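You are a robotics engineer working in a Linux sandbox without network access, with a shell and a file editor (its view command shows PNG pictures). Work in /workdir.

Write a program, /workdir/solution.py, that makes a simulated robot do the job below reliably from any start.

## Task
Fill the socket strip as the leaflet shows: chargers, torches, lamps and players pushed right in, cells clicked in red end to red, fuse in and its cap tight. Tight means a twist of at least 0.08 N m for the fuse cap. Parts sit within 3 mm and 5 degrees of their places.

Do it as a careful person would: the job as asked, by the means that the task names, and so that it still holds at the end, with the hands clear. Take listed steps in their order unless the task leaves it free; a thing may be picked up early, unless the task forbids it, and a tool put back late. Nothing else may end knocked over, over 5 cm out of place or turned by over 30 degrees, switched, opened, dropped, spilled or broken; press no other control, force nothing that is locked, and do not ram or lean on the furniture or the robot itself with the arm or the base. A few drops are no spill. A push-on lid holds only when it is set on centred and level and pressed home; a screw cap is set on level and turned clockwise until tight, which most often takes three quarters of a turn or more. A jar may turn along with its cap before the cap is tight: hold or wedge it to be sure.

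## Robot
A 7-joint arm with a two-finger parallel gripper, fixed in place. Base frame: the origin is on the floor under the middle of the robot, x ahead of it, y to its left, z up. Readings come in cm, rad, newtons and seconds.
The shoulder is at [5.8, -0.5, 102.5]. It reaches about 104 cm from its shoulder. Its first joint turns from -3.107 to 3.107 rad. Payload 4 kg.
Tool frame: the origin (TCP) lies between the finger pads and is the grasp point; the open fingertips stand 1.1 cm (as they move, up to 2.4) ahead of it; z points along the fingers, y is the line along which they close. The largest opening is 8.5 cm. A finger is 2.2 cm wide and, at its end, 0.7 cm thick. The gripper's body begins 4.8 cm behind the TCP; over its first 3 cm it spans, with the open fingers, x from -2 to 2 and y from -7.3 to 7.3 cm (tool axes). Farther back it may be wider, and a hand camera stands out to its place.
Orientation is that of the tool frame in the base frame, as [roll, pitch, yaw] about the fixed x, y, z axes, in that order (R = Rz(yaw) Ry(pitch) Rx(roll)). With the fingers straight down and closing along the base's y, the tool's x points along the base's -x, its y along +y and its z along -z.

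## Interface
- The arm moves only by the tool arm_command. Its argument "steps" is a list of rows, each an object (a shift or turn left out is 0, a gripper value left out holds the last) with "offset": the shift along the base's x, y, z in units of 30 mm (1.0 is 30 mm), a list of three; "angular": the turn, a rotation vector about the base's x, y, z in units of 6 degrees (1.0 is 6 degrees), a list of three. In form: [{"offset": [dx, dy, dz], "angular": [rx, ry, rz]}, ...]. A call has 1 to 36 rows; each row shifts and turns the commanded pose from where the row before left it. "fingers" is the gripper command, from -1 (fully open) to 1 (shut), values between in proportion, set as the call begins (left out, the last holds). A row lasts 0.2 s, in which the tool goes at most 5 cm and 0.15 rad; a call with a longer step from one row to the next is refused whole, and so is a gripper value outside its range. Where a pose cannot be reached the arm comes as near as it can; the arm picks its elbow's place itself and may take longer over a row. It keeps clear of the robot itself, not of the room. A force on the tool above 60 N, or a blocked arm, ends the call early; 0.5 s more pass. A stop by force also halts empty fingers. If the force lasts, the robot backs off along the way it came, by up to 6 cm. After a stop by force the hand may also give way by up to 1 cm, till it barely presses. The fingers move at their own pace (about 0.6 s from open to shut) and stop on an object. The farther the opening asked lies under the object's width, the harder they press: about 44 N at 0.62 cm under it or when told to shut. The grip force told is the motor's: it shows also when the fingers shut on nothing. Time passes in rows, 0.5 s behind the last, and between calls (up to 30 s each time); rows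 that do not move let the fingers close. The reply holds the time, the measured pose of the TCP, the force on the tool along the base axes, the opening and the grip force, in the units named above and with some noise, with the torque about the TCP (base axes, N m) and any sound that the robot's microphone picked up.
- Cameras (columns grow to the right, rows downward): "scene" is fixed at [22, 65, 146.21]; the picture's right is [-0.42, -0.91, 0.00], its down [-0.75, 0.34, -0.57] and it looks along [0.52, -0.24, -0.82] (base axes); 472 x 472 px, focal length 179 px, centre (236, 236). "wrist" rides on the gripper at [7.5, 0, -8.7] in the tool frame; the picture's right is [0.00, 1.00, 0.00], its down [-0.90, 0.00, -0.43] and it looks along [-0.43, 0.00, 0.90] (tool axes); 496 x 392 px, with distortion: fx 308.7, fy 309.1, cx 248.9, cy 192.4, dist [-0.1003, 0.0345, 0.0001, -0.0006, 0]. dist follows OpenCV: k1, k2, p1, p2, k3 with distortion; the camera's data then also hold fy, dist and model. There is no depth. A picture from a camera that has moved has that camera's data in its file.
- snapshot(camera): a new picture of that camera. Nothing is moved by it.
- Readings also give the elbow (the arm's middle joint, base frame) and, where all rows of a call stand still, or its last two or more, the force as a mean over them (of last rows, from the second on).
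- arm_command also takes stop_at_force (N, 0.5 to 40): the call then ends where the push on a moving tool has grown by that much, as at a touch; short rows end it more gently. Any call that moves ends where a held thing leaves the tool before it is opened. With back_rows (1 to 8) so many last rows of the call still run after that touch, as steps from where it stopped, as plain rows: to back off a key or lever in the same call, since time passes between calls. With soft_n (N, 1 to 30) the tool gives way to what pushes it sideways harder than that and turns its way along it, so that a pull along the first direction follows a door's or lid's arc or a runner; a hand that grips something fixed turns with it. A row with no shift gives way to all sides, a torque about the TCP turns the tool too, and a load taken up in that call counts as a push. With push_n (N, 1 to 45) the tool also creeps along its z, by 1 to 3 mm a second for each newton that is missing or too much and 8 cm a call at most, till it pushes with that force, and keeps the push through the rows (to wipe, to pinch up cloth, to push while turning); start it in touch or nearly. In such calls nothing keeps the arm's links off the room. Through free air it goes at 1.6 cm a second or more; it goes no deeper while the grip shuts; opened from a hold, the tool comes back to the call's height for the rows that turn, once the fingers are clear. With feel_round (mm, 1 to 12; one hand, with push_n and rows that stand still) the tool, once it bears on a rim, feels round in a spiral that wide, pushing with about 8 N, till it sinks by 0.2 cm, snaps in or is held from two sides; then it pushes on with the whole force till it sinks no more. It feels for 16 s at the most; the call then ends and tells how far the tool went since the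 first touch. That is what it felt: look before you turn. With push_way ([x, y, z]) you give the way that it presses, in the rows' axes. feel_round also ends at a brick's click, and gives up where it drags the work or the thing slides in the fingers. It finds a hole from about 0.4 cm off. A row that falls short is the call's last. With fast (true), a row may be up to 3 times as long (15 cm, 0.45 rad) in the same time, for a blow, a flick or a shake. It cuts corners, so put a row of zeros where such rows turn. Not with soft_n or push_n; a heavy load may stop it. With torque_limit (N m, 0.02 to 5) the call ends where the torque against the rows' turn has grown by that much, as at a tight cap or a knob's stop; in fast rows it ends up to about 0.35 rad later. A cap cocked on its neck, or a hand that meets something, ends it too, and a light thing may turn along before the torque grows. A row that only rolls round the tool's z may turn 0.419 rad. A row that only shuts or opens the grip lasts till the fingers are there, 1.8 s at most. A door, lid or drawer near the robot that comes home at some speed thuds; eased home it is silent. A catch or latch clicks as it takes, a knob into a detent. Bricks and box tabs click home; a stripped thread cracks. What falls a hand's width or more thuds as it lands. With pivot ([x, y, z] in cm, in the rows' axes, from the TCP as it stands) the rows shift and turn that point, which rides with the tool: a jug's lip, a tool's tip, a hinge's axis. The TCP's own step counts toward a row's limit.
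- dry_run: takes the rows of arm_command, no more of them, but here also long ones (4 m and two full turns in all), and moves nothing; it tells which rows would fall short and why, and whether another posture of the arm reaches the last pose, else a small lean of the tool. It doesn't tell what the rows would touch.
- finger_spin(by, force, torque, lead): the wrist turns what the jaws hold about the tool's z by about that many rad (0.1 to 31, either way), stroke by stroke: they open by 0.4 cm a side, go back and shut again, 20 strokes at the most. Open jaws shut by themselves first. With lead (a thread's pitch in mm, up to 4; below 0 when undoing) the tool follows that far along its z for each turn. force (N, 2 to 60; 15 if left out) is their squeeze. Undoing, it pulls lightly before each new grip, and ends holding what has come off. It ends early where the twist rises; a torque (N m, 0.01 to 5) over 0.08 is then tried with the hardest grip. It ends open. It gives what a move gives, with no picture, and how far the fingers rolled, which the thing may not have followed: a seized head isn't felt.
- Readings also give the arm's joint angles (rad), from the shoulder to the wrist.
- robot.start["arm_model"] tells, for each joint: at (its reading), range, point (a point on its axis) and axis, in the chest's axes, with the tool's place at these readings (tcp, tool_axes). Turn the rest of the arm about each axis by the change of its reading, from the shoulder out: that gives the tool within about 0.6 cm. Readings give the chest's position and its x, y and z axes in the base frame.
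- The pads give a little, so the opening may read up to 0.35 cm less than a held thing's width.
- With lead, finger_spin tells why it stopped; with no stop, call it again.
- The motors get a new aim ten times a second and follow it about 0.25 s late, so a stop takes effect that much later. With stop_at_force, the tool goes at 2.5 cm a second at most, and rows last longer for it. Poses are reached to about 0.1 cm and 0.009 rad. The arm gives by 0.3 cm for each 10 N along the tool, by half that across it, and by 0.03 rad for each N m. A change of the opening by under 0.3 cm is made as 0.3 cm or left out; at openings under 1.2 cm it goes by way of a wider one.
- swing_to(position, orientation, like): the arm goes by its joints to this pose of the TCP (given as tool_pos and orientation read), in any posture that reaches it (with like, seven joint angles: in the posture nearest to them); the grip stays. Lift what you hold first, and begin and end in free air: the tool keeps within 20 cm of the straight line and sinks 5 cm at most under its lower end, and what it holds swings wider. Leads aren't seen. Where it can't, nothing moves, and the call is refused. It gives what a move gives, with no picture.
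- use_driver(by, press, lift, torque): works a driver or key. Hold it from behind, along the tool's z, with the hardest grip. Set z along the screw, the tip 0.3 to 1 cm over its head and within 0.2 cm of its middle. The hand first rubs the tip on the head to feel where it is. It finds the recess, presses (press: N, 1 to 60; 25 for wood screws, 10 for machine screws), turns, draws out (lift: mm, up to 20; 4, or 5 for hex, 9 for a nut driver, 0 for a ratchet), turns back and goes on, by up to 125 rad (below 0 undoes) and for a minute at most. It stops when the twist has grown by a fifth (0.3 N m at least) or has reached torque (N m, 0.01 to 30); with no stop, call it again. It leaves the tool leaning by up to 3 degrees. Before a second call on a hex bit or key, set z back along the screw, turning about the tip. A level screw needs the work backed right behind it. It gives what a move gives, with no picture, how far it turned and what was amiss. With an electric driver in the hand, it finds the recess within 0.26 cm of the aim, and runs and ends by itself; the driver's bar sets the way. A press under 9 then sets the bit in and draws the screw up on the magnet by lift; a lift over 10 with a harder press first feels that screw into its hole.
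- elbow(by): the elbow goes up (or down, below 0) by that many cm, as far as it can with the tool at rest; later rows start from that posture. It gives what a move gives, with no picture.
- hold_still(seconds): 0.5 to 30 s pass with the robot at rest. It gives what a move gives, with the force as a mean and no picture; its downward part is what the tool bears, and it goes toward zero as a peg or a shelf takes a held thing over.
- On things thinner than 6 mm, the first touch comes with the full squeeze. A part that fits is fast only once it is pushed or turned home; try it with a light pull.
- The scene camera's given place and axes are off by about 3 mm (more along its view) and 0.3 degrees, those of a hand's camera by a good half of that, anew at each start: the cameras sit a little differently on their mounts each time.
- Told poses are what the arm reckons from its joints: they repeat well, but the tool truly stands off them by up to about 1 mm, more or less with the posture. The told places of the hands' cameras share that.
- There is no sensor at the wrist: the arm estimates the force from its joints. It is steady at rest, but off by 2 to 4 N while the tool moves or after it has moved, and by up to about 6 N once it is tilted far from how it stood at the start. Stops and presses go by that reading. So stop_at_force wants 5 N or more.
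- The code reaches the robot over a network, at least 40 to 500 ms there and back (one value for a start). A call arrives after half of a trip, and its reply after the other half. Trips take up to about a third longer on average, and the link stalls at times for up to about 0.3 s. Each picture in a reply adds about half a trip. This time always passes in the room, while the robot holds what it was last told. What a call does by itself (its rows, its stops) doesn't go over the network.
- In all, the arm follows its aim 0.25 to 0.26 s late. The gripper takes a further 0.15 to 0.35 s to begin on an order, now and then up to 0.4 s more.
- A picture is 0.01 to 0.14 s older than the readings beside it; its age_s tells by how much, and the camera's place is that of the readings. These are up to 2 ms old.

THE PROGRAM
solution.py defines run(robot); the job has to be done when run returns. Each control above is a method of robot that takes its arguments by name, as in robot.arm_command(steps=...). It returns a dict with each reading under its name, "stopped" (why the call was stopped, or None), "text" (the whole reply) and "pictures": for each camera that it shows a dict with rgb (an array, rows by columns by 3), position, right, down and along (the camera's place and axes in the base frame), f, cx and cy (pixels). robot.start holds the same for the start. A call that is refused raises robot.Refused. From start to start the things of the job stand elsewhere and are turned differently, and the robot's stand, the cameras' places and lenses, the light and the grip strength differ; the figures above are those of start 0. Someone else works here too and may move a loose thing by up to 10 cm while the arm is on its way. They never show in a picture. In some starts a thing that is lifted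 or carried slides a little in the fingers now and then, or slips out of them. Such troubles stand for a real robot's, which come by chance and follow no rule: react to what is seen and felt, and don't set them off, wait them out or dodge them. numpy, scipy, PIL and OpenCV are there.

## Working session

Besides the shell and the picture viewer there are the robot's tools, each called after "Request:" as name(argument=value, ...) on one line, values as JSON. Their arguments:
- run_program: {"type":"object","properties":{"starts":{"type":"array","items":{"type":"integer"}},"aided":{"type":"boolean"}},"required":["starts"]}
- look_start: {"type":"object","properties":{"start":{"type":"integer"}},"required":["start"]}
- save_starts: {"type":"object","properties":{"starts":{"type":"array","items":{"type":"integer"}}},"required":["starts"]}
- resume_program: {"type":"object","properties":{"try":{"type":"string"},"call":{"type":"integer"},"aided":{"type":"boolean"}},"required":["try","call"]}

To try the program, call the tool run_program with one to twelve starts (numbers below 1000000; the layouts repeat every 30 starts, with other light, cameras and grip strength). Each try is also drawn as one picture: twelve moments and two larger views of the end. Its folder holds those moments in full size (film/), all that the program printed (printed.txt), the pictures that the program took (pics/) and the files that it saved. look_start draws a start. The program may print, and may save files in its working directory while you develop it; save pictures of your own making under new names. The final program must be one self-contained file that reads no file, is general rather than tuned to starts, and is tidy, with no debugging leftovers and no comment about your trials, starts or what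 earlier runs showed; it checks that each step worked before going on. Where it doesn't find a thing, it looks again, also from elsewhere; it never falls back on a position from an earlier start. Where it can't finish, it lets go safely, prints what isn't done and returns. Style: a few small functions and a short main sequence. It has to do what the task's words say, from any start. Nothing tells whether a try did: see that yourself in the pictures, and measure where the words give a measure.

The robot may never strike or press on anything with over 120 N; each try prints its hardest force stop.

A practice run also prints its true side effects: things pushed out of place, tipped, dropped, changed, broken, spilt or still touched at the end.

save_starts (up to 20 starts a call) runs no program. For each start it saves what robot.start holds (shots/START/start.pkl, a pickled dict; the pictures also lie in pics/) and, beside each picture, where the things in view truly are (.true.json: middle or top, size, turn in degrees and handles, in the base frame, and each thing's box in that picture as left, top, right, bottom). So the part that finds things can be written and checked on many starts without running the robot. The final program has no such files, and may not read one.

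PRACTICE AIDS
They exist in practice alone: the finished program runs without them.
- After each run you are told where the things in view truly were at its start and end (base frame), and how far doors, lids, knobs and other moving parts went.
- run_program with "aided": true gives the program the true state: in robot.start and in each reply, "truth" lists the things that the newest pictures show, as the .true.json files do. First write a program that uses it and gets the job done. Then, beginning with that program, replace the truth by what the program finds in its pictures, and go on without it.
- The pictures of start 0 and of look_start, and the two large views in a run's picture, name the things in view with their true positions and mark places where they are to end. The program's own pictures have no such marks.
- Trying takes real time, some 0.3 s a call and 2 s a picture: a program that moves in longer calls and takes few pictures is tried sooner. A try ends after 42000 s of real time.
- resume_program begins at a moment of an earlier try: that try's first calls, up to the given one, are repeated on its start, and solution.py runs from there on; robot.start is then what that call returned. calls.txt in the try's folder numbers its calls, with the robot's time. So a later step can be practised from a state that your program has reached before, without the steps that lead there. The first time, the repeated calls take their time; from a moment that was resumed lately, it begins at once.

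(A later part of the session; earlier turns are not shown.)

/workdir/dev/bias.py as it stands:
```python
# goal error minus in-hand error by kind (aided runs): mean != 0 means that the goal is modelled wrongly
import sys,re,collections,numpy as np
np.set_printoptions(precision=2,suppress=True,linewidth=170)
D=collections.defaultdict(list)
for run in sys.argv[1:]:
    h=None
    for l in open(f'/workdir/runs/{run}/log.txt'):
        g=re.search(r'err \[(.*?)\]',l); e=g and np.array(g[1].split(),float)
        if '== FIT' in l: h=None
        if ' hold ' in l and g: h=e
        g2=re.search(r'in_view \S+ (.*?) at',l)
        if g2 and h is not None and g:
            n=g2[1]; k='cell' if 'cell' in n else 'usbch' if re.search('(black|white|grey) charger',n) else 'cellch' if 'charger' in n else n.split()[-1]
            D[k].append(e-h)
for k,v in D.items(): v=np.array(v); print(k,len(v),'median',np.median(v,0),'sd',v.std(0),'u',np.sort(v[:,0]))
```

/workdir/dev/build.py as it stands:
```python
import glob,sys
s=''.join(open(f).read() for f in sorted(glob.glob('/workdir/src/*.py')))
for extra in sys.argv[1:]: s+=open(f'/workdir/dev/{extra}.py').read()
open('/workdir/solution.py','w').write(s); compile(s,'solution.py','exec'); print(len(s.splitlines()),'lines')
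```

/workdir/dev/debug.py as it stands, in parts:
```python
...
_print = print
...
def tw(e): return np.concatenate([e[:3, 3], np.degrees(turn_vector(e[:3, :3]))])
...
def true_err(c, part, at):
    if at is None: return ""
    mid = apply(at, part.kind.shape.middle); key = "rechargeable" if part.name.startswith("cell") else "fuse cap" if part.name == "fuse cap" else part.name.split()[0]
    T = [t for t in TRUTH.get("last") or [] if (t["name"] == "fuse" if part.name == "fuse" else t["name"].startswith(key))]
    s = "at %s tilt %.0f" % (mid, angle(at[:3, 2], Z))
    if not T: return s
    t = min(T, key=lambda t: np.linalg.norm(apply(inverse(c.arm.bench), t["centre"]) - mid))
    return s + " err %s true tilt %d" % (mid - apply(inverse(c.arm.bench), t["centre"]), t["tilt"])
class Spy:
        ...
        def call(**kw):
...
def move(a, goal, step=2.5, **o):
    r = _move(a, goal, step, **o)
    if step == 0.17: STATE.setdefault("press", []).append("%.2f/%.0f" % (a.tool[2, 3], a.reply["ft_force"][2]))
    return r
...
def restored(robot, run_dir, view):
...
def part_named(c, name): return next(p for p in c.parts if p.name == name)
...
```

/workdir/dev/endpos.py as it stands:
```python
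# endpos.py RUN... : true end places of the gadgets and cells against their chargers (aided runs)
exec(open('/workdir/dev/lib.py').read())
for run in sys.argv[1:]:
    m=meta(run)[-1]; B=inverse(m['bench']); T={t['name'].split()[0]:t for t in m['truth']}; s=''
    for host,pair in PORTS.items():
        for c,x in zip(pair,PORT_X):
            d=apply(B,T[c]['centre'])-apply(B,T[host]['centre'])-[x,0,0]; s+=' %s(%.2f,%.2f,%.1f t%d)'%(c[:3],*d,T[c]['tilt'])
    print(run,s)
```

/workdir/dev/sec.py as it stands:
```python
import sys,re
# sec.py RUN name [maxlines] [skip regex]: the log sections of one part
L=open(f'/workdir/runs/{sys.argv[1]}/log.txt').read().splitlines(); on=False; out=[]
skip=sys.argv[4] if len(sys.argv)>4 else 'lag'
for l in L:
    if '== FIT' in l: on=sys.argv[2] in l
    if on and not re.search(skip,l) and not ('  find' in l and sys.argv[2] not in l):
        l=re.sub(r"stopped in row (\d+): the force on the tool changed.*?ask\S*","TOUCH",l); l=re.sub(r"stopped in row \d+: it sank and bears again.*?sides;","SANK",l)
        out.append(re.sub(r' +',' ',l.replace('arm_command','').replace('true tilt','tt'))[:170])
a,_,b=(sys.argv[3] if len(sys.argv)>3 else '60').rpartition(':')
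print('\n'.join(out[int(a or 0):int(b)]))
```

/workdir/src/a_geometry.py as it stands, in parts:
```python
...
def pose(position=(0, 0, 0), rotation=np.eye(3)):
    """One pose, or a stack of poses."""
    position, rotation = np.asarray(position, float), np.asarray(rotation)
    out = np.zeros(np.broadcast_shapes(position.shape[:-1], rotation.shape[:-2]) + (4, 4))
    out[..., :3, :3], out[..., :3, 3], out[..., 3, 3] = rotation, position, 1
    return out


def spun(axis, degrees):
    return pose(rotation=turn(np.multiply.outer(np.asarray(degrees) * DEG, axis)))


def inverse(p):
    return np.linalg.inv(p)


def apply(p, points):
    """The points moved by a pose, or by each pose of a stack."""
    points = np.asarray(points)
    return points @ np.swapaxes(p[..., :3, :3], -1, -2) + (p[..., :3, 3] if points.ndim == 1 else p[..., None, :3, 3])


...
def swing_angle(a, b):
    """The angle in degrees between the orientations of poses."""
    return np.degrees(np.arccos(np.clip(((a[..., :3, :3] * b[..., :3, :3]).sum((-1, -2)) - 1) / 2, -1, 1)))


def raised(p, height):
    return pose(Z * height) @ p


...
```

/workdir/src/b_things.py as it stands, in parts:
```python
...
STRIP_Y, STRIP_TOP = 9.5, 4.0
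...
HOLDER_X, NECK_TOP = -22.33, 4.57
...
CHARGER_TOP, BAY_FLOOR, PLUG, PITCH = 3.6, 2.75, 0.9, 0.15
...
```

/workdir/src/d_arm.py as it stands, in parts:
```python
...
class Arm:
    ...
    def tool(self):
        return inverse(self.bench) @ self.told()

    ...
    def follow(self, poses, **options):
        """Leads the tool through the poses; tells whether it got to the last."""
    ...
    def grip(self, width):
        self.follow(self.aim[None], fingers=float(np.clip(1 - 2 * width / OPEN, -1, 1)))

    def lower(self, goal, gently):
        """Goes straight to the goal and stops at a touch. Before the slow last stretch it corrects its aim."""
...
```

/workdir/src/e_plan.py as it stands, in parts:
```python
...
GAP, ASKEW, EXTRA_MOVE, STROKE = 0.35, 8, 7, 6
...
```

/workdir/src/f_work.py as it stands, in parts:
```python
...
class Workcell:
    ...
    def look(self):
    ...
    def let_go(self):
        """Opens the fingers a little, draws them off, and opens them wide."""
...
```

```bash
cd /workdir && for s in 6 8 9; do echo "--- $s"; python dev/sec.py 023_start$s "fuse" | cut -c1-230 | head -48; done
```

```text
--- 6
 29 == FIT fuse #13 view 6
 29 == SURVEY #13
 55 glimpse teal charger 0.73 at [32.86 8.6 2.6 ] tilt 90 err [ 0.06 0.11 -0. ] tt 90 views [13, 14]
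 55 glimpse purple charger 0.90 at [-10.39 -0.01 3.78] tilt 1 err [ 0.01 0.09 -0.12] tt 0 views [13, 14]
 55 glimpse black charger 0.83 at [-0.03 0.06 3.63] tilt 1 err [-0.16 0.22 -0.07] tt 0 views [13, 14]
 55 glimpse white charger 0.83 at [-20.76 -0.02 3.65] tilt 0 err [-0.03 0.09 -0.05] tt 0 views [13, 14]
 55 glimpse grey charger 0.84 at [10.48 0.04 3.65] tilt 0 err [ 0.03 0.19 -0.05] tt 0 views [13, 14]
 55 glimpse green lamp 0.67 at [-28.65 -8.5 4.73] tilt 1 err [-0.08 0.17 0.03] tt 0 views [13, 14]
 55 glimpse orange lamp 0.61 at [-18.67 -8.52 4.72] tilt 0 err [-0.08 0.07 0.02] tt 0 views [13, 14]
 55 glimpse red torch 0.79 at [-14.04 -12.95 0.8 ] tilt 85 err [ 0.02 0.17 -0. ] tt 85 views [13, 14]
 55 glimpse yellow torch 0.75 at [-20.48 -15.17 0.6 ] tilt 90 err [-0.12 0.14 -0. ] tt 90 views [13, 14]
 55 glimpse blue player 0.65 at [-8.65 -8.53 3.91] tilt 0 err [-0.02 0.13 0.01] tt 0 views [13, 14]
 55 glimpse pink player 0.73 at [-3.62 -8.5 3.91] tilt 0 err [-0.08 0.15 0.01] tt 0 views [13, 14]
 55 glimpse cell 1 0.92 at [ 9.37 -6.22 1.83] tilt 90 err [-0.04 0.09 -0.07] tt 8 views [13, 14]
 55 glimpse cell 2 0.91 at [17.96 -6.33 1.83] tilt 90 err [ 0.07 0.1 -0.07] tt 8 views [13, 14]
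 55 glimpse cell 3 0.87 at [ 9.42 -10.76 1.87] tilt 90 err [ 0.09 0.14 -0.03] tt 8 views [13, 14]
 55 glimpse cell 4 0.84 at [ 17.9 -10.53 1.8 ] tilt 91 err [-0.07 0.22 -0.1 ] tt 8 views [13, 14]
 55 glimpse fuse cap 0.80 at [ 34.84 -11.33 1.09] tilt 0 err [-0.02 0.19 -0.01] tt 0 views [13, 14]
 55 glimpse fuse 0.76 at [24.45 -8.5 2.05] tilt 0 err [-0.02 0.13 -0.05] tt 0 views [13, 14]
 86 find fuse 0.78 at [24.43 -8.45 2.06] tilt 0 err [-0.03 0.17 -0.04] tt 0 views [15, 16]
 86 plan [24.62 -8.13 5.1 ] lean 10 slant -0 yaw 60 w 0.6 askew 0 -> goal 0.5s
 90 in_view 0.58 fuse at [24.43 -8.45 2.06] tilt 0 err [-0.03 0.17 -0.04] tt 0 view 17
 96 lower True off [-0.06 -0. -0.11] 0.4 F 0.7 J [ 0.28 0.91 0.07 1.34 -0.08 0.72 0.09]
 99 hold 0.51 best 0.51 at 0.0 w 0.65 at [24.49 -8.45 4.52] tilt 0 err [0.02 0.18 0.01] tt 0 view 18
 107 hold 0.42 best 0.42 at 0.2 w 0.65 at [-22.27 9.52 7.37] tilt 0 err [-0.05 0.08 -0.02] tt 1 view 19
 107 put [-22.13 9.85 7.49] lean 10 slant 0 yaw 60
 111 lower False off [-0.04 -0.02 1.44] 0.4 F -0.6 J [ 1.09 1.16 0.2 0.63 -0.06 1.23 -0.74]
 114 tap [-22.25 9.63] z 8.46 F -1.1
 117 tap [-22. 10.06] z 8.97 F 8.5
 120 tap [-22.13 9.85] z 8.97 F 5.5
 123 tap [-22.25 9.63] z 8.50 F 0.5
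 135 press 8.28/-0 8.01/0 7.82/1 7.59/1 7.47/3 7.47/7 7.47/10 7.47/12 7.47/15 end 7.60/0 
 139 in_view 0.42 fuse at [-22.33 9.5 4.4 ] tilt 0 err [-0.04 0.14 0. ] tt 0 view 20
 139 == FIT fuse cap #69 view 20
 151 find fuse cap 0.92 at [ 34.89 -11.35 1.1 ] tilt 0 err [0.02 0.17 0. ] tt 0 views [21, 22]
 151 plan [ 35.02 -11.2 3.08] lean 10 slant 0 yaw 45 w 2.6 askew 0 -> goal 0.4s
 154 in_view 0.71 fuse cap at [ 34.89 -11.35 1.1 ] tilt 0 err [0.02 0.17 0. ] tt 0 view 23
 160 lower True off [0.04 0.03 0.01] 0.4 F 1.3 J [ 0.14 1.01 0.1 1.18 -0.11 0.79 -0.02]
 163 hold 0.69 best 0.69 at -0.1 w 2.56 at [ 34.87 -11.39 3.11] tilt 0 err [0.08 0.19 0.01] tt 0 view 24
 172 hold 0.64 best 0.64 at 0.0 w 2.56 at [-22.37 9.46 8.41] tilt 0 err [-0.15 0.17 0.02] tt 0 view 25
 172 put [-22.54 9.62 7.37] lean 10 slant 0 yaw 150
 178 lower True off [-0.03 0.08 0.32] 0.3 F 5.1 J [ 0.85 1.21 -0.34 0.59 0.19 1.25 0.82]
 178 #88 z 7.40 F [0.3, 1.0, 8.2] Tz 0.17 w 2.56 {'went': [-0.15, -0.02, -0.3]}
 273 #114 z 6.49 F [-0.3, 0.6, 0.1] Tz 0.22 w 2.56 stopped in row 3: the torque grew by the amount asked; the commanded p 
 303 #126 z 6.92 F [-0.4, 1.5, -0.1] Tz 0.01 w 2.6 stopped in row 2: the torque grew by the amount asked; the commanded p 
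 308 #130 z 7.09 F [-0.1, 0.4, -0.6] Tz -0.06 w 2.64 stopped in row 3: the torque grew by the amount asked; the commanded p 
 314 in_view 0.66 fuse cap at [-22.33 9.5 5.38] tilt 0 err [-0.04 0.14 0.29] tt 0 view 26
--- 8
 30 == FIT fuse #13 view 6
 30 == SURVEY #13
 53 glimpse teal charger 0.71 at [20.2 0.03 3.77] tilt 1 err [-0.59 -0.08 -0.13] tt 0 views [13, 14]
 53 glimpse purple charger 0.91 at [-10.34 -0. 3.88] tilt 1 err [ 0.06 -0.01 -0.02] tt 0 views [13, 14]
 53 glimpse black charger 0.85 at [-0.02 0.04 3.67] tilt 1 err [-0.09 0.03 -0.03] tt 0 views [13, 14]
 53 glimpse white charger 0.84 at [-20.68 -0. 3.65] tilt 0 err [ 0.03 0. -0.05] tt 0 views [13, 14]
 53 glimpse grey charger 0.88 at [10.53 0.14 3.61] tilt 3 err [-0.01 0.11 -0.09] tt 0 views [13, 14]
 53 glimpse green lamp 0.75 at [-28.58 -8.51 4.74] tilt 1 err [ 0.05 -0.01 0.03] tt 0 views [13, 14]
 53 glimpse orange lamp 0.59 at [-18.58 -8.5 4.77] tilt 0 err [ 0.01 -0.02 0.07] tt 0 views [13, 14]
 53 glimpse red torch 0.81 at [-15.79 -4.71 0.8 ] tilt 85 err [ 0.05 0.02 -0. ] tt 85 views [13, 14]
 53 glimpse yellow torch 0.57 at [-23.58 -8.51 4.17] tilt 0 err [0.03 0.05 0.06] tt 0 views [13, 14]
 53 glimpse blue player 0.66 at [-8.58 -8.51 3.96] tilt 0 err [-0.04 -0.03 0.06] tt 0 views [13, 14]
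 53 glimpse pink player 0.74 at [-3.59 -8.5 3.98] tilt 0 err [ 0.01 -0.03 0.08] tt 0 views [13, 14]
 53 glimpse cell 1 0.93 at [17.87 -6.34 1.89] tilt 90 err [-0.02 -0.02 -0.01] tt 8 views [13, 14]
 53 glimpse cell 2 0.89 at [ 9.33 -6.18 1.88] tilt 90 err [-0.08 0.01 -0.02] tt 8 views [13, 14]
 53 glimpse cell 3 0.88 at [ 9.41 -10.74 1.9 ] tilt 90 err [-0.01 -0.02 -0. ] tt 8 views [13, 14]
 53 glimpse cell 4 0.76 at [ 16.17 -10.76 1.46] tilt 90 err [-0.1 -0.11 -0.44] tt 11 views [13, 14]
 53 glimpse fuse cap 0.76 at [ 28.46 -14.13 1.29] tilt 91 err [-0.05 0.11 -0.01] tt 90 views [13, 14]
 53 glimpse fuse 0.77 at [24.34 -8.47 2.07] tilt 0 err [-0.07 -0.02 -0.03] tt 0 views [13, 14]
 83 find fuse 0.71 at [24.35 -8.44 2.05] tilt 0 err [-0.06 -0. -0.05] tt 0 views [15, 16]
 83 plan [24.35 -8.45 5. ] lean 0 slant -0 yaw 60 w 0.6 askew 0 -> goal 0.6s
 88 in_view 0.58 fuse at [24.35 -8.44 2.05] tilt 0 err [-0.06 -0. -0.05] tt 0 view 17
 93 lower True off [ 0.02 0.02 -0.09] 0.3 F 1.1 J [ 0.26 0.84 0.21 1.51 -0.22 0.81 0.29]
 96 hold 0.48 best 0.48 at 0.0 w 0.63 at [24.37 -8.41 4.61] tilt 0 err [-0.03 0.03 0.01] tt 1 view 18
 103 hold 0.35 best 0.37 at 1.4 w 0.63 at [-22.35 9.52 7.4 ] tilt 0 err [ 0. -0.01 0.01] tt 1 view 19
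 103 put [-22.31 9.53 7.28] lean 0 slant 0 yaw 60
 108 lower True off [-0.04 -0.02 0.11] 0.2 F 1.1 J [ 1.13 0.99 0.27 1.07 -0.25 1.11 -0.62]
 112 in_view 0.39 fuse at [-22.33 9.5 4.4 ] tilt 0 err [ 0.03 -0.04 0. ] tt 0 view 20
 112 == FIT fuse cap #51 view 20
 122 find fuse cap 0.87 at [ 28.44 -14.15 1.29] tilt 91 err [-0.07 0.09 -0.01] tt 90 views [21, 22]
 122 plan [ 28.48 -15.83 3. ] lean 41 slant 0 yaw -89 w 2.6 askew 0 -> [ 34.8 -11.2 0.01 -0. -0. -90. ] 7.7s
 139 in_view 0.66 fuse cap at [ 28.44 -14.15 1.29] tilt 91 err [-0.07 0.09 -0.01] tt 90 view 23
 145 lower True off [-0. -0.01 0.04] 0.2 F 0.8 J [-0.24 0.87 0.21 2.03 -1.68 0.81 -0.42]
 148 hold 0.66 best 0.66 at 0.0 w 2.55 at [ 28.42 -14.18 3.81] tilt 91 err [-0.16 -0.02 0.01] tt 90 view 24
 155 #68 elbow z 4.76 F [-1.1, -2.6, 0.0] Tz 0.02 w 2.55 {'out of reach, approached as far as the arm can': 'row 1'}
 158 hold 0.72 best 0.72 at 0.1 w 2.55 at [ 34.77 -11.21 3.12] tilt 0 err [-0.04 -0.02 0.12] tt 1 view 25
 158 put [33.91 -9.67 2.77] lean 50 slant 0 yaw -60
 162 lower True off [ 0.04 -0.04 0.12] 0.1 F 3.3 J [ 0.4 1.39 0.23 0.65 0.48 1.62 -2.24]
 166 == FIT fuse cap #75 view 25
 176 find fuse cap 0.93 at [ 34.82 -11.18 1.15] tilt 1 err [0.02 0.01 0.05] tt 0 views [26, 27]
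 176 plan [ 34.84 -11.16 3.06] lean 1 slant -0 yaw 45 w 2.6 askew 0 -> goal 0.4s
 179 in_view 0.71 fuse cap at [ 34.82 -11.18 1.15] tilt 1 err [0.02 0.01 0.05] tt 0 view 28
 184 lower True off [-0.03 -0. 0. ] 0.3 F 0.1 J [-0.28 1.04 -0.52 1.25 0.53 1. -0.32]
 187 hold 0.68 best 0.68 at 0.0 w 2.62 at [ 34.8 -11.15 3.18] tilt 1 err [0. 0.03 0.08] tt 0 view 29
 195 #91 elbow z 10.30 F [-1.0, -0.7, -0.4] Tz 0.05 w 2.62 {'out of reach, approached as far as the arm can': 'row 1'}
 198 hold 0.71 best 0.71 at -0.1 w 2.62 at [-22.34 9.6 8.42] tilt 0 err [-0.06 -0.01 0.02] tt 1 view 30
 198 put [-22.3 9.47 7.3 ] lean 0 slant 0 yaw 135
 203 lower True off [-0.01 -0.05 0.08] 0.4 F 0.9 J [ 0.93 0.99 -0.2 1.06 0.18 1.1 0.45]
--- 9
 28 == FIT fuse #13 view 6
 28 == SURVEY #13
 53 glimpse teal charger 0.67 at [20.68 0.14 3.85] tilt 4 err [-0.04 0.21 -0.05] tt 0 views [13, 14]
 53 glimpse purple charger 0.86 at [-10.39 -0.02 3.77] tilt 1 err [ 0.08 -0.01 -0.13] tt 0 views [13, 14]
 53 glimpse black charger 0.84 at [-0.08 0.06 3.67] tilt 1 err [-0.08 0.06 -0.03] tt 0 views [13, 14]
 53 glimpse white charger 0.78 at [-20.74 0.01 3.65] tilt 0 err [ 0.05 0.02 -0.05] tt 0 views [13, 14]
 53 glimpse grey charger 0.80 at [10.43 -0.04 3.65] tilt 0 err [ 0.04 0.03 -0.05] tt 0 views [13, 14]
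 53 glimpse green lamp 0.65 at [-28.61 -8.49 4.78] tilt 0 err [0.09 0. 0.08] tt 0 views [13, 14]
 53 glimpse orange lamp 0.57 at [-18.64 -8.49 4.78] tilt 0 err [0.02 0. 0.08] tt 0 views [13, 14]
 53 glimpse red torch 0.56 at [-13.59 -8.49 4.15] tilt 1 err [ 0.12 -0. 0.05] tt 0 views [13, 14]
 53 glimpse yellow torch 0.71 at [-25.27 -4.68 0.8 ] tilt 85 err [0.11 0.07 0. ] tt 85 views [13, 14]
 53 glimpse blue player 0.61 at [-8.63 -8.52 3.91] tilt 0 err [0.07 0.04 0.01] tt 0 views [13, 14]
 53 glimpse pink player 0.69 at [-3.63 -8.51 3.95] tilt 0 err [ 0.05 -0.02 0.05] tt 0 views [13, 14]
 53 glimpse cell 1 0.88 at [17.84 -6.43 1.87] tilt 90 err [ 0.02 -0.06 -0.03] tt 8 views [13, 14]
 53 glimpse cell 2 0.86 at [ 9.34 -6.21 1.85] tilt 90 err [ 0. 0.02 -0.05] tt 8 views [13, 14]
 53 glimpse cell 3 0.83 at [ 17.82 -10.61 1.87] tilt 90 err [ 0. -0. -0.03] tt 8 views [13, 14]
 53 glimpse cell 4 0.82 at [ 9.37 -10.81 1.87] tilt 90 err [ 0.1 0.01 -0.03] tt 8 views [13, 14]
 53 glimpse fuse cap 0.70 at [29.67 6.87 1.09] tilt 0 err [ 0.04 0.01 -0.01] tt 0 views [13, 14]
 53 glimpse fuse 0.67 at [24.37 -8.53 2.07] tilt 0 err [ 0.04 -0.05 -0.04] tt 0 views [13, 14]
 84 find fuse 0.74 at [24.38 -8.5 2.07] tilt 0 err [ 0.05 -0.02 -0.03] tt 0 views [15, 16]
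 84 plan [24.56 -8.19 5.12] lean 10 slant -0 yaw 60 w 0.6 askew 0 -> goal 0.6s
 88 in_view 0.59 fuse at [24.38 -8.5 2.07] tilt 0 err [ 0.05 -0.02 -0.03] tt 0 view 17
 94 lower True off [ 0.01 0.01 -0.08] 0.1 F 2.3 J [ 0.43 0.75 0.11 1.73 -0.12 0.5 0.01]
 97 hold 0.48 best 0.48 at 0.0 w 0.65 at [24.46 -8.44 4.66] tilt 0 err [0.13 0.05 0.06] tt 1 view 18
 104 hold 0.42 best 0.42 at -0.1 w 0.65 at [-22.18 9.48 7.46] tilt 0 err [0.1 0.08 0.06] tt 1 view 19
 104 put [-22.23 9.87 7.39] lean 10 slant 0 yaw 75
 109 lower True off [-0.01 0.03 0.06] 0.2 F 0.7 J [ 1.23 1.09 0.16 0.84 -0.04 1.08 -0.63]
 113 in_view 0.53 fuse at [-22.33 9.5 4.4 ] tilt 0 err [0.02 0.03 0. ] tt 0 view 20
 113 == FIT fuse cap #51 view 20
 124 find fuse cap 0.88 at [29.67 6.91 1.08] tilt 0 err [ 0.05 0.05 -0.02] tt 0 views [21, 22]
 124 plan [29.68 6.91 2.99] lean 0 slant -0 yaw 60 w 2.6 askew 0 -> goal 0.4s
 127 in_view 0.67 fuse cap at [29.67 6.91 1.08] tilt 0 err [ 0.05 0.05 -0.02] tt 0 view 23
 133 lower True off [-0.03 0. -0.01] 0.1 F 2.1 J [ 0.4 1.22 0.08 0.67 -0.08 1.25 -0.08]
 135 hold 0.68 best 0.68 at -0.1 w 2.64 at [29.67 6.93 3.04] tilt 0 err [ 0.11 0.14 -0.06] tt 0 view 24
 143 hold 0.64 best 0.64 at -0.2 w 2.64 at [-22.3 9.6 8.52] tilt 0 err [-0.02 0.06 0.02] tt 0 view 25
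 143 put [-22.32 9.5 7.29] lean 0 slant 0 yaw 150
 148 lower True off [0.01 0.05 0.27] 0.2 F 3.5 J [ 1.09 1.24 -0.2 0.5 0.19 1.41 0.64]
 148 #70 z 7.26 F [-0.2, -1.4, 8.2] Tz -0.05 w 2.6 {'went': [-0.12, 0.08, -0.29]}
 261 #104 z 6.22 F [-0.6, -2.1, 0.9] Tz 0.11 w 2.6 stopped in row 3: the torque grew by the amount asked; the commanded p 
 266 #108 z 6.86 F [-1.2, -1.1, 1.5] Tz 0.03 w 2.57 stopped in row 3: the torque grew by the amount asked; the commanded p 
 272 in_view 0.65 fuse cap at [-22.33 9.5 5.38] tilt 0 err [0.02 0.03 0.29] tt 0 view 26
```

```bash
cd /workdir
cp -r src src_old7
cat > dev/x.py <<'EOF'
def run(robot):
    c, steps = restored(robot, "023_start2", 19); a = c.arm
    goal = pose([HOLDER_X, STRIP_Y, 3.15]); tool = min((goal @ t @ inverse(c.in_hand) for t in c.held.kind.twins), key=lambda t: swing_angle(t, a.aim))
    def show(tag):
        r = a.reply
        _print(tag, (a.tool - tool)[:3, 3], tw(a.tool @ inverse(tool))[3:], "F", (a.bench[:3, :3].T @ r["ft_force"]).round(), "w", a.width, a.heard, str(r["stopped"])[:90], r["time_s"], r.get("the tool went since the first touch", ""))
    for dx, dy in [(0, 0), (0.2, 0), (0, -0.25), (-0.2, 0.2)]:
        t = pose([dx, dy, 0]) @ tool
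        a.move(raised(a.aim, 2.5 - (a.aim - tool)[2, 3]), 0.5); a.move(raised(t, 2.5), 0.5)
        a.lower(t, 2.8); show("touch %s %s" % (dx, dy))
        if (a.tool - tool)[2, 3] > 0.5:
            a.call(a.robot.arm_command, None, steps=[{}] * 3, push_n=8, feel_round=4, push_way=[0, 0, -1]); show("  felt")
            a.move(raised(a.aim, -2.5), 0.2, stop_at_force=6); show("  reset")
        c.look(); _print("   ", true_err(c, c.held, a.tool @ c.in_hand))
EOF
python dev/build.py debug x
```

```text
1648 lines
```

Request:
resume_program(try="023_start2", call=47, aided=true)

```text
start 2: the program ran to its end; ended at 163 s after 26 calls; force stops 0; side effects: cs fuse is still touched; picture: runs/024_start2/film.png
truly, at the start (base frame, cm): black usb charger middle [41.6, -44.7, 76.7], turned -135.0 degrees; red usb torch middle [43.7, -24.8, 73.8], turned -118.0 degrees; green usb lamp middle [55.9, -18.4, 77.7], turned -135.0 degrees; teal cell charger middle [27.0, -59.3, 76.9], turned -135.0 degrees; rechargeable cell middle [30.6, -46.9, 74.9], turned -135.0 degrees; rechargeable cell middle [27.4, -43.6, 74.9], turned 45.0 degrees; white usb charger middle [63.0, -27.4, 75.4], turned 110.0 degrees; blue usb player middle [41.7, -32.5, 76.9], turned -135.0 degrees; yellow usb torch middle [54.4, -25.3, 73.8], turned -126.0 degrees; purple cell charger middle [49.0, -37.3, 76.9], turned -135.0 degrees; rechargeable cell middle [24.5, -52.7, 74.9], turned 45.0 degrees; rechargeable cell middle [21.5, -49.8, 74.9], turned -135.0 degrees; grey usb charger middle [34.2, -52.0, 76.7], turned -135.0 degrees; pink usb player middle [38.2, -36.1, 76.9], turned -135.0 degrees; orange usb lamp middle [48.8, -25.4, 77.7], turned -135.0 degrees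; fuse cap middle [24.8, -74.2, 74.1], turned -90.0 degrees
truly, at the end (base frame, cm): fuse middle [64.1, -35.4, 78.2], turned -131.0 degrees; black usb charger middle [41.6, -44.7, 76.7], turned -135.0 degrees; red usb torch middle [43.7, -24.8, 73.8], turned -118.0 degrees; green usb lamp middle [55.9, -18.4, 77.7], turned -135.0 degrees; teal cell charger middle [27.0, -59.3, 76.9], turned -135.0 degrees; rechargeable cell middle [30.6, -46.9, 74.9], turned -135.0 degrees; rechargeable cell middle [27.4, -43.6, 74.9], turned 45.0 degrees; white usb charger middle [63.0, -27.4, 75.4], turned 110.0 degrees; blue usb player middle [41.7, -32.5, 76.9], turned -135.0 degrees; yellow usb torch middle [54.4, -25.3, 73.8], turned -126.0 degrees; purple cell charger middle [49.0, -37.3, 76.9], turned -135.0 degrees; rechargeable cell middle [24.5, -52.7, 74.9], turned 45.0 degrees; rechargeable cell middle [21.5, -49.8, 74.9], turned -135.0 degrees; grey usb charger middle [34.2, -52.0, 76.7], turned -135.0 degrees; pink usb player middle [38.2, -36.1, 76.9], turned -135.0 degrees; orange usb lamp middle [48.8, -25.4, 77.7], turned -135.0 degrees
touch 0 0 [ 0.01 -0.    1.37] [-0.31  0.28 -0.09] F [ 2. -0. -1.] w 0.63  stopped in row 7: the force on the tool changed by as much as was asked; the commanded pos 118.8 
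  felt [ 0.02  0.01 -0.07] [-0.55  0.21 -0.09] F [ 4.  1. -1.] w 0.63  stopped in row 3: it sank and bears again, or is held from two sides; the commanded pose i 122.2 [-0.03, 0.02, -1.46]
  reset [ 0.02  0.01 -0.07] [-0.55  0.21 -0.09] F [ 3.  1. -1.] w 0.63  stopped in row 4: the force on the tool changed by as much as was asked; the commanded pos 123.6 
    at [-22.32   9.48   4.33] tilt 1 err [-0.   -0.05 -0.07] true tilt 1
touch 0.2 0 [0.21 0.04 1.45] [-0.1   0.08 -0.09] F [ 2.  1. -2.] w 0.63  stopped in row 8: the force on the tool changed by as much as was asked; the commanded pos 130.3 
  felt [-0.18 -0.22  0.47] [-0.15 -0.81 -0.09] F [ 3.  2. -1.] w 0.63  stopped in row 3: it sank and bears again, or is held from two sides; the commanded pose i 136.4 [0.03, 0.5, -0.97]
  reset [-0.17 -0.22  0.46] [-0.15 -0.81 -0.09] F [ 2.  3. -1.] w 0.63  stopped in row 4: the force on the tool changed by as much as was asked; the commanded pos 137.9 
    at [-22.46   9.28   4.86] tilt 1 err [-0.15 -0.11 -0.04] true tilt 7
touch 0 -0.25 [-0.08 -0.23  0.42] [-0.17  0.07  0.03] F [ 1.  1. -2.] w 0.63  stopped in row 12: the force on the tool changed by as much as was asked; the commanded po 145.5 
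    at [-22.41   9.26   4.82] tilt 0 err [-0.09 -0.13 -0.08] true tilt 6
touch -0.2 0.2 [-0.17  0.19  1.44] [ 0.22 -0.17  0.03] F [ 1.  1. -1.] w 0.63  stopped in row 7: the force on the tool changed by as much as was asked; the commanded pos 151.9 
  felt [-0.2  -0.33  0.73] [ 0.23 -0.38 -0.09] F [ 2.  2. -1.] w 0.63  stopped in row 3: it sank and bears again, or is held from two sides; the commanded pose i 160.8 [-0.36, 0.41, -0.72]
  reset [-0.2  -0.33  0.73] [ 0.33 -0.43 -0.09] F [ 2.  2. -1.] w 0.63  stopped in row 4: the force on the tool changed by as much as was asked; the commanded pos 162.3 
    at [-22.51   9.19   5.13] tilt 1 err [-0.12 -0.13 -0.07] true tilt 10
```

```bash
cd /workdir && cat > dev/x.py <<'EOF'
def run(robot):
    c, steps = restored(robot, "023_start6", 25); a = c.arm
    goal = pose([HOLDER_X, STRIP_Y, 4.3]); tool = min((goal @ t @ inverse(c.in_hand) for t in c.held.kind.twins), key=lambda t: swing_angle(t, a.aim))
    def show(tag):
        r = a.reply
        _print(tag, (a.tool - tool)[:3, 3], "F", (a.bench[:3, :3].T @ r["ft_force"]).round(), "T", r["ft_torque"], "w", a.width, a.heard, str(r["stopped"])[:30], r["time_s"])
    show("begin")
    a.move(raised(a.aim, -2.5), 0.2, stop_at_force=6); show("reset")
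    start, turned = pose(a.tool[:3, 3], tool[:3, :3]), 0.0
    axis = pose(apply(start @ c.in_hand, np.zeros(3)))
    def stroke(first, last, sunk):
        steps = np.linspace(first, last, int(abs(last - first) / 5) + 2)
        return pose(np.outer(sunk + steps, -Z * PITCH / 360)) @ axis @ spun(Z, -steps) @ inverse(axis) @ start
    a.move(start, 0.2); stops = 0
    for i in range(13):
        t0 = a.reply["ft_torque"][2]
        a.follow(stroke(0, 90, turned)[1:], torque_limit=0.15 if i else 0.3)
        gone = swing_angle(a.tool, start); turned += gone; show("%d T0 %.2f gone %.0f/%.0f" % (i, t0, gone, turned))
        stops = (stops + 1) * bool(a.reply["stopped"])
        if stops > 2: break
        a.grip(c.held_width + 2 * GAP)
        a.follow(np.concatenate([stroke(gone, -8, turned)[::-1][::2][::-1], stroke(-8, 0, turned)]))
        a.grip(0)
    c.let_go(); c.look(); _print(true_err(c, part_named(c, "fuse cap"), goal))
EOF
python dev/build.py debug x
```

```text
1658 lines
```

Request:
resume_program(try="023_start6", call=88, aided=true)

```text
start 6: the program ran to its end; ended at 311 s after 51 calls; force stops 0; side effects: none; picture: runs/025_start6/film.png
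truly, at the start (base frame, cm): fuse middle [66.5, 14.8, 75.1], turned -45.0 degrees; black usb charger middle [55.3, 38.0, 76.7], turned -45.0 degrees; red usb torch middle [36.1, 38.9, 73.8], turned 133.0 degrees; green usb lamp middle [29.0, 52.3, 77.7], turned -45.0 degrees; teal cell charger middle [84.5, 21.0, 75.6], turned 141.0 degrees; rechargeable cell middle [57.5, 27.1, 74.9], turned -45.0 degrees; rechargeable cell middle [54.2, 23.9, 74.9], turned 135.0 degrees; white usb charger middle [40.6, 52.8, 76.7], turned -45.0 degrees; blue usb player middle [43.1, 38.2, 76.9], turned -45.0 degrees; yellow usb torch middle [30.1, 41.8, 73.6], turned -132.0 degrees; purple cell charger middle [47.9, 45.5, 76.9], turned -45.0 degrees; rechargeable cell middle [63.4, 21.0, 74.9], turned 135.0 degrees; rechargeable cell middle [60.4, 17.9, 74.9], turned -45.0 degrees; grey usb charger middle [62.6, 30.7, 76.7], turned -45.0 degrees; pink usb player middle [46.7, 34.6, 76.9], turned -45.0 degrees; orange usb lamp middle [36.1, 45.3, 77.7], turned -45.0 degrees
truly, at the end (base frame, cm): black usb charger middle [55.3, 38.0, 76.7], turned -45.0 degrees; green usb lamp middle [29.0, 52.3, 77.7], turned -45.0 degrees; teal cell charger middle [84.5, 21.0, 75.6], turned 141.0 degrees; rechargeable cell middle [57.5, 27.1, 74.9], turned -45.0 degrees; rechargeable cell middle [54.2, 23.9, 74.9], turned 135.0 degrees; white usb charger middle [40.6, 52.8, 76.7], turned -45.0 degrees; yellow usb torch middle [30.1, 41.8, 73.6], turned -132.0 degrees; purple cell charger middle [47.9, 45.5, 76.9], turned -45.0 degrees; rechargeable cell middle [63.4, 21.0, 74.9], turned 135.0 degrees; rechargeable cell middle [60.4, 17.9, 74.9], turned -45.0 degrees; grey usb charger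 middle [62.6, 30.7, 76.7], turned -45.0 degrees; orange usb lamp middle [36.1, 45.3, 77.7], turned -45.0 degrees; fuse cap middle [46.2, 60.6, 78.1], turned 4.0 degrees; leaflet middle [77.9, 70.4, 86.3], turned -47.0 degrees
begin [-0.14 -0.05  0.01] F [-0.  1.  8.] T [-0.26, -0.08, 0.17] w 2.56  None 194.8
reset [-0.14 -0.06  0.02] F [-2.  3.  1.] T [-0.26, -0.07, 0.2] w 2.56  stopped in row 4: the force on 196.4
0 T0 0.22 gone 90/90 [ 0.31  0.06 -0.03] F [-1.  7. -0.] T [-0.34, -0.12, 0.19] w 2.56  None 201.8
1 T0 0.21 gone 90/180 [ 0.26 -0.04 -0.05] F [-0.  4. -0.] T [-0.37, -0.24, 0.1] w 2.56  None 212.6
2 T0 0.15 gone 90/270 [ 0.26 -0.1  -0.12] F [-1.  4. -2.] T [-0.14, -0.3, 0.08] w 2.56  None 224.0
3 T0 0.02 gone 35/305 [ 0.09 -0.01 -0.14] F [ 0. -1.  1.] T [0.08, -0.12, 0.2] w 2.56  stopped in row 8: the torque g 233.3
4 T0 0.15 gone 90/395 [ 0.32  0.08 -0.12] F [-1.  0.  1.] T [-0.43, -0.58, 0.0] w 2.6  None 243.4
5 T0 0.16 gone 91/486 [ 0.31  0.07 -0.15] F [ 0. -1.  1.] T [-0.05, -0.42, 0.09] w 2.6  None 254.5
6 T0 0.03 gone 90/576 [ 0.28  0.02 -0.21] F [-0. -1. -1.] T [-0.25, -0.58, 0.09] w 2.56  None 266.6
7 T0 0.00 gone 6/581 [-0.1  -0.06 -0.21] F [-1. -0.  0.] T [-0.21, -0.12, 0.24] w 2.56  stopped in row 3: the torque g 274.0
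8 T0 0.26 gone 91/672 [ 0.31  0.09 -0.25] F [0. 0. 2.] T [-0.3, -0.13, 0.13] w 2.6  None 283.5
9 T0 0.12 gone 53/725 [ 0.12  0.11 -0.25] F [-1. -1.  0.] T [0.05, -0.3, 0.07] w 2.6  stopped in row 12: the torque  293.1
10 T0 0.13 gone 3/729 [-0.17 -0.02 -0.31] F [-1. -0. -0.] T [-0.1, -0.35, 0.01] w 2.64  stopped in row 3: the torque g 300.1
11 T0 0.30 gone 3/732 [-0.08 -0.07 -0.26] F [-1.  1.  0.] T [0.05, -0.07, 0.02] w 2.64  stopped in row 3: the torque g 305.9
at [-22.33   9.5    5.38] tilt 0 err [-0.04  0.14  0.29] true tilt 0
```

```bash
cd /workdir
python dev/endpos.py 023_start2 023_start6 023_start8 023_start9; python dev/bias.py 023_start2 023_start6 023_start8 023_start9; python dev/sec.py 023_start6 "yellow torch" | grep -v glimpse | cut -c1-220 | tail -32
```

```text
023_start2  red(0.06,-0.07,5.5 t1) gre(-0.06,0.07,6.1 t2) blu(0.06,0.07,5.3 t0) yel(0.01,0.00,5.5 t1) pin(-0.01,0.00,5.3 t0) ora(0.01,0.00,6.1 t1)
023_start6  red(-0.01,-0.00,5.5 t0) gre(-0.06,0.07,6.1 t0) blu(-0.23,0.07,5.3 t5) yel(0.01,0.00,5.5 t1) pin(0.06,0.07,5.3 t1) ora(14.10,-15.33,-3.7 t90)
023_start8  red(-0.01,-0.00,5.5 t1) gre(-0.13,0.00,6.1 t2) blu(-0.01,-0.00,5.3 t0) yel(-0.06,-0.07,5.5 t0) pin(-0.01,-0.00,5.3 t0) ora(0.01,0.00,6.1 t0)
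023_start9  red(0.06,0.07,5.5 t0) gre(0.01,0.00,6.1 t1) blu(0.06,0.07,5.3 t0) yel(0.16,0.00,5.5 t2) pin(0.06,0.07,5.3 t0) ora(-0.06,0.07,6.1 t2)
fuse 4 median [0.02 0.02 0.01] sd [0.05 0.07 0.04] u [-0.08  0.01  0.03  0.04]
cap 4 median [ 0.04 -0.02  0.27] sd [0.04 0.03 0.08] u [0.01 0.04 0.05 0.11]
usbch 12 median [-0.07 -0.03 -0.1 ] sd [0.04 0.07 0.04] u [-0.17 -0.09 -0.07 -0.07 -0.07 -0.07 -0.06 -0.06 -0.05 -0.05 -0.01  0.01]
cellch 8 median [ 0.01 -0.06 -0.06] sd [0.05 0.05 0.2 ] u [-0.08 -0.04 -0.03 -0.01  0.04  0.04  0.05  0.07]
cell 16 median [ 0.11 -0.04 -0.1 ] sd [0.08 0.04 0.09] u [-0.05 -0.01  0.02  0.04  0.05  0.07  0.08  0.1   0.11  0.11  0.15  0.19  0.19  0.2   0.21  0.23]
player 8 median [-0.06 -0.02 -0.09] sd [0.08 0.03 0.03] u [-0.19 -0.17 -0.14 -0.1  -0.02  0.    0.03  0.03]
torch 8 median [-0.06  0.02 -0.07] sd [0.15 0.08 0.06] u [-0.36 -0.13 -0.09 -0.06 -0.06 -0.01  0.1   0.2 ]
lamp 8 median [-0.02 -0.03 -0.06] sd [0.09 0.02 0.04] u [-0.23 -0.14 -0.06 -0.04 -0.01  0.    0.02  0.05]
2103 lower True off [ 0.04 -0.03 0.05] 0.3 F -0.4 J [ 1.1 1.13 -0.14 0.88 0.14 1.14 1.13]
2107 == FIT yellow torch #1152 view 247
2113 find yellow torch 0.91 at [-32.99 0.12 0.92] tilt 88 err [-0.1 0.1 0.12] tt 85 views [248, 249]
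2113 plan [-31.38 0.11 3.1 ] lean 38 slant -0 yaw 180 w 2.0 askew 0 -> [-3.61 -8.5 1.6 0. 0. 0. ] 0.7s
2118 in_view 0.75 yellow torch at [-32.99 0.12 0.92] tilt 88 err [-0.1 0.1 0.12] tt 85 view 250
2124 lower True off [ 0.01 -0.02 0. ] 0.2 F 0.7 J [ 0.57 1.24 -0.68 1.12 -0.04 0.84 1.56]
2127 hold 0.53 best 0.55 at 0.4 w 1.99 at [-32.97 0.11 2.98] tilt 88 err [-0.08 0.09 0.18] tt 85 view 251
2131 hold 0.47 best 0.47 at -0.1 w 1.99 at [-3.56 -8.59 6.67] tilt 0 err [-0.17 0.06 -0.03] tt 3 view 252
2131 put [-5.74 -8.5 5.84] lean 50 slant 0 yaw 180
2136 lower False off [ 0.03 -0.02 0.89] 0.3 F 2.1 J [1.24 1.06 0.13 1.36 0.74 1.22 0.76]
2139 tap [-5.49 -8.5 ] z 6.73 F 10.9
2142 tap [-5.99 -8.5 ] z 6.20 F 1.1
2145 tap [-5.74 -8.5 ] z 6.73 F 8.5
2148 tap [-5.99 -8.5 ] z 6.30 F 0.8
2154 press 6.09/2 5.88/2 5.87/8 5.86/11 5.86/15 end 5.92/2 
2159 == FIT yellow torch #1185 view 252
2167 find yellow torch 0.75 at [-3.66 -8.48 4.12] tilt 1 err [-0.06 0.1 -0.08] tt 0 views [253, 254]
2167 plan [-3.69 -8.79 8.97] lean 9 slant 0 yaw 91 w 2.1 askew 0 -> goal 0.1s
2171 in_view 0.52 yellow torch at [-3.66 -8.48 4.12] tilt 1 err [-0.06 0.1 -0.08] tt 0 view 255
2177 lower True off [-0.01 0.05 0.02] 0.3 F 0.4 J [ 0.76 0.68 0.09 1.7 -0.12 0.61 0.2 ]
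2180 hold 0.47 best 0.47 at 0.0 w 2.07 at [-3.66 -8.44 6.61] tilt 1 err [-0.06 0.13 0.01] tt 1 view 256
2184 hold 0.53 best 0.53 at 0.0 w 2.07 at [ 4.46 9.51 12.62] tilt 0 err [-0.05 0.05 0.02] tt 1 view 257
2184 put [ 4.37 9.16 15. ] lean 10 slant 0 yaw 90
2189 lower False off [-0. 0.08 0.81] 0.2 F 2.0 J [ 0.64 1.02 0.11 0.72 -0.14 1.24 0.23]
2192 tap [4.37 8.91] z 15.77 F 6.5
2195 tap [4.37 9.41] z 15.86 F 6.5
2198 tap [4.37 9.16] z 15.78 F 5.3
2201 tap [4.17 9.28] z 15.84 F 5.8
2204 tap [4.37 8.91] z 15.77 F 4.6
2209 #1216 z 14.83 F [-0.7, -1.5, 22.3] Tz 0.3 w 2.07 {'heard': 'snap'}
2212 press 15.65/10 15.50/12 15.44/17 15.36/21 14.83/22 end 14.85/0 snap
2216 in_view 0.46 yellow torch at [ 4.37 9.5 10.15] tilt 0 err [-0.14 0.18 -0.05] tt 1 view 258
```

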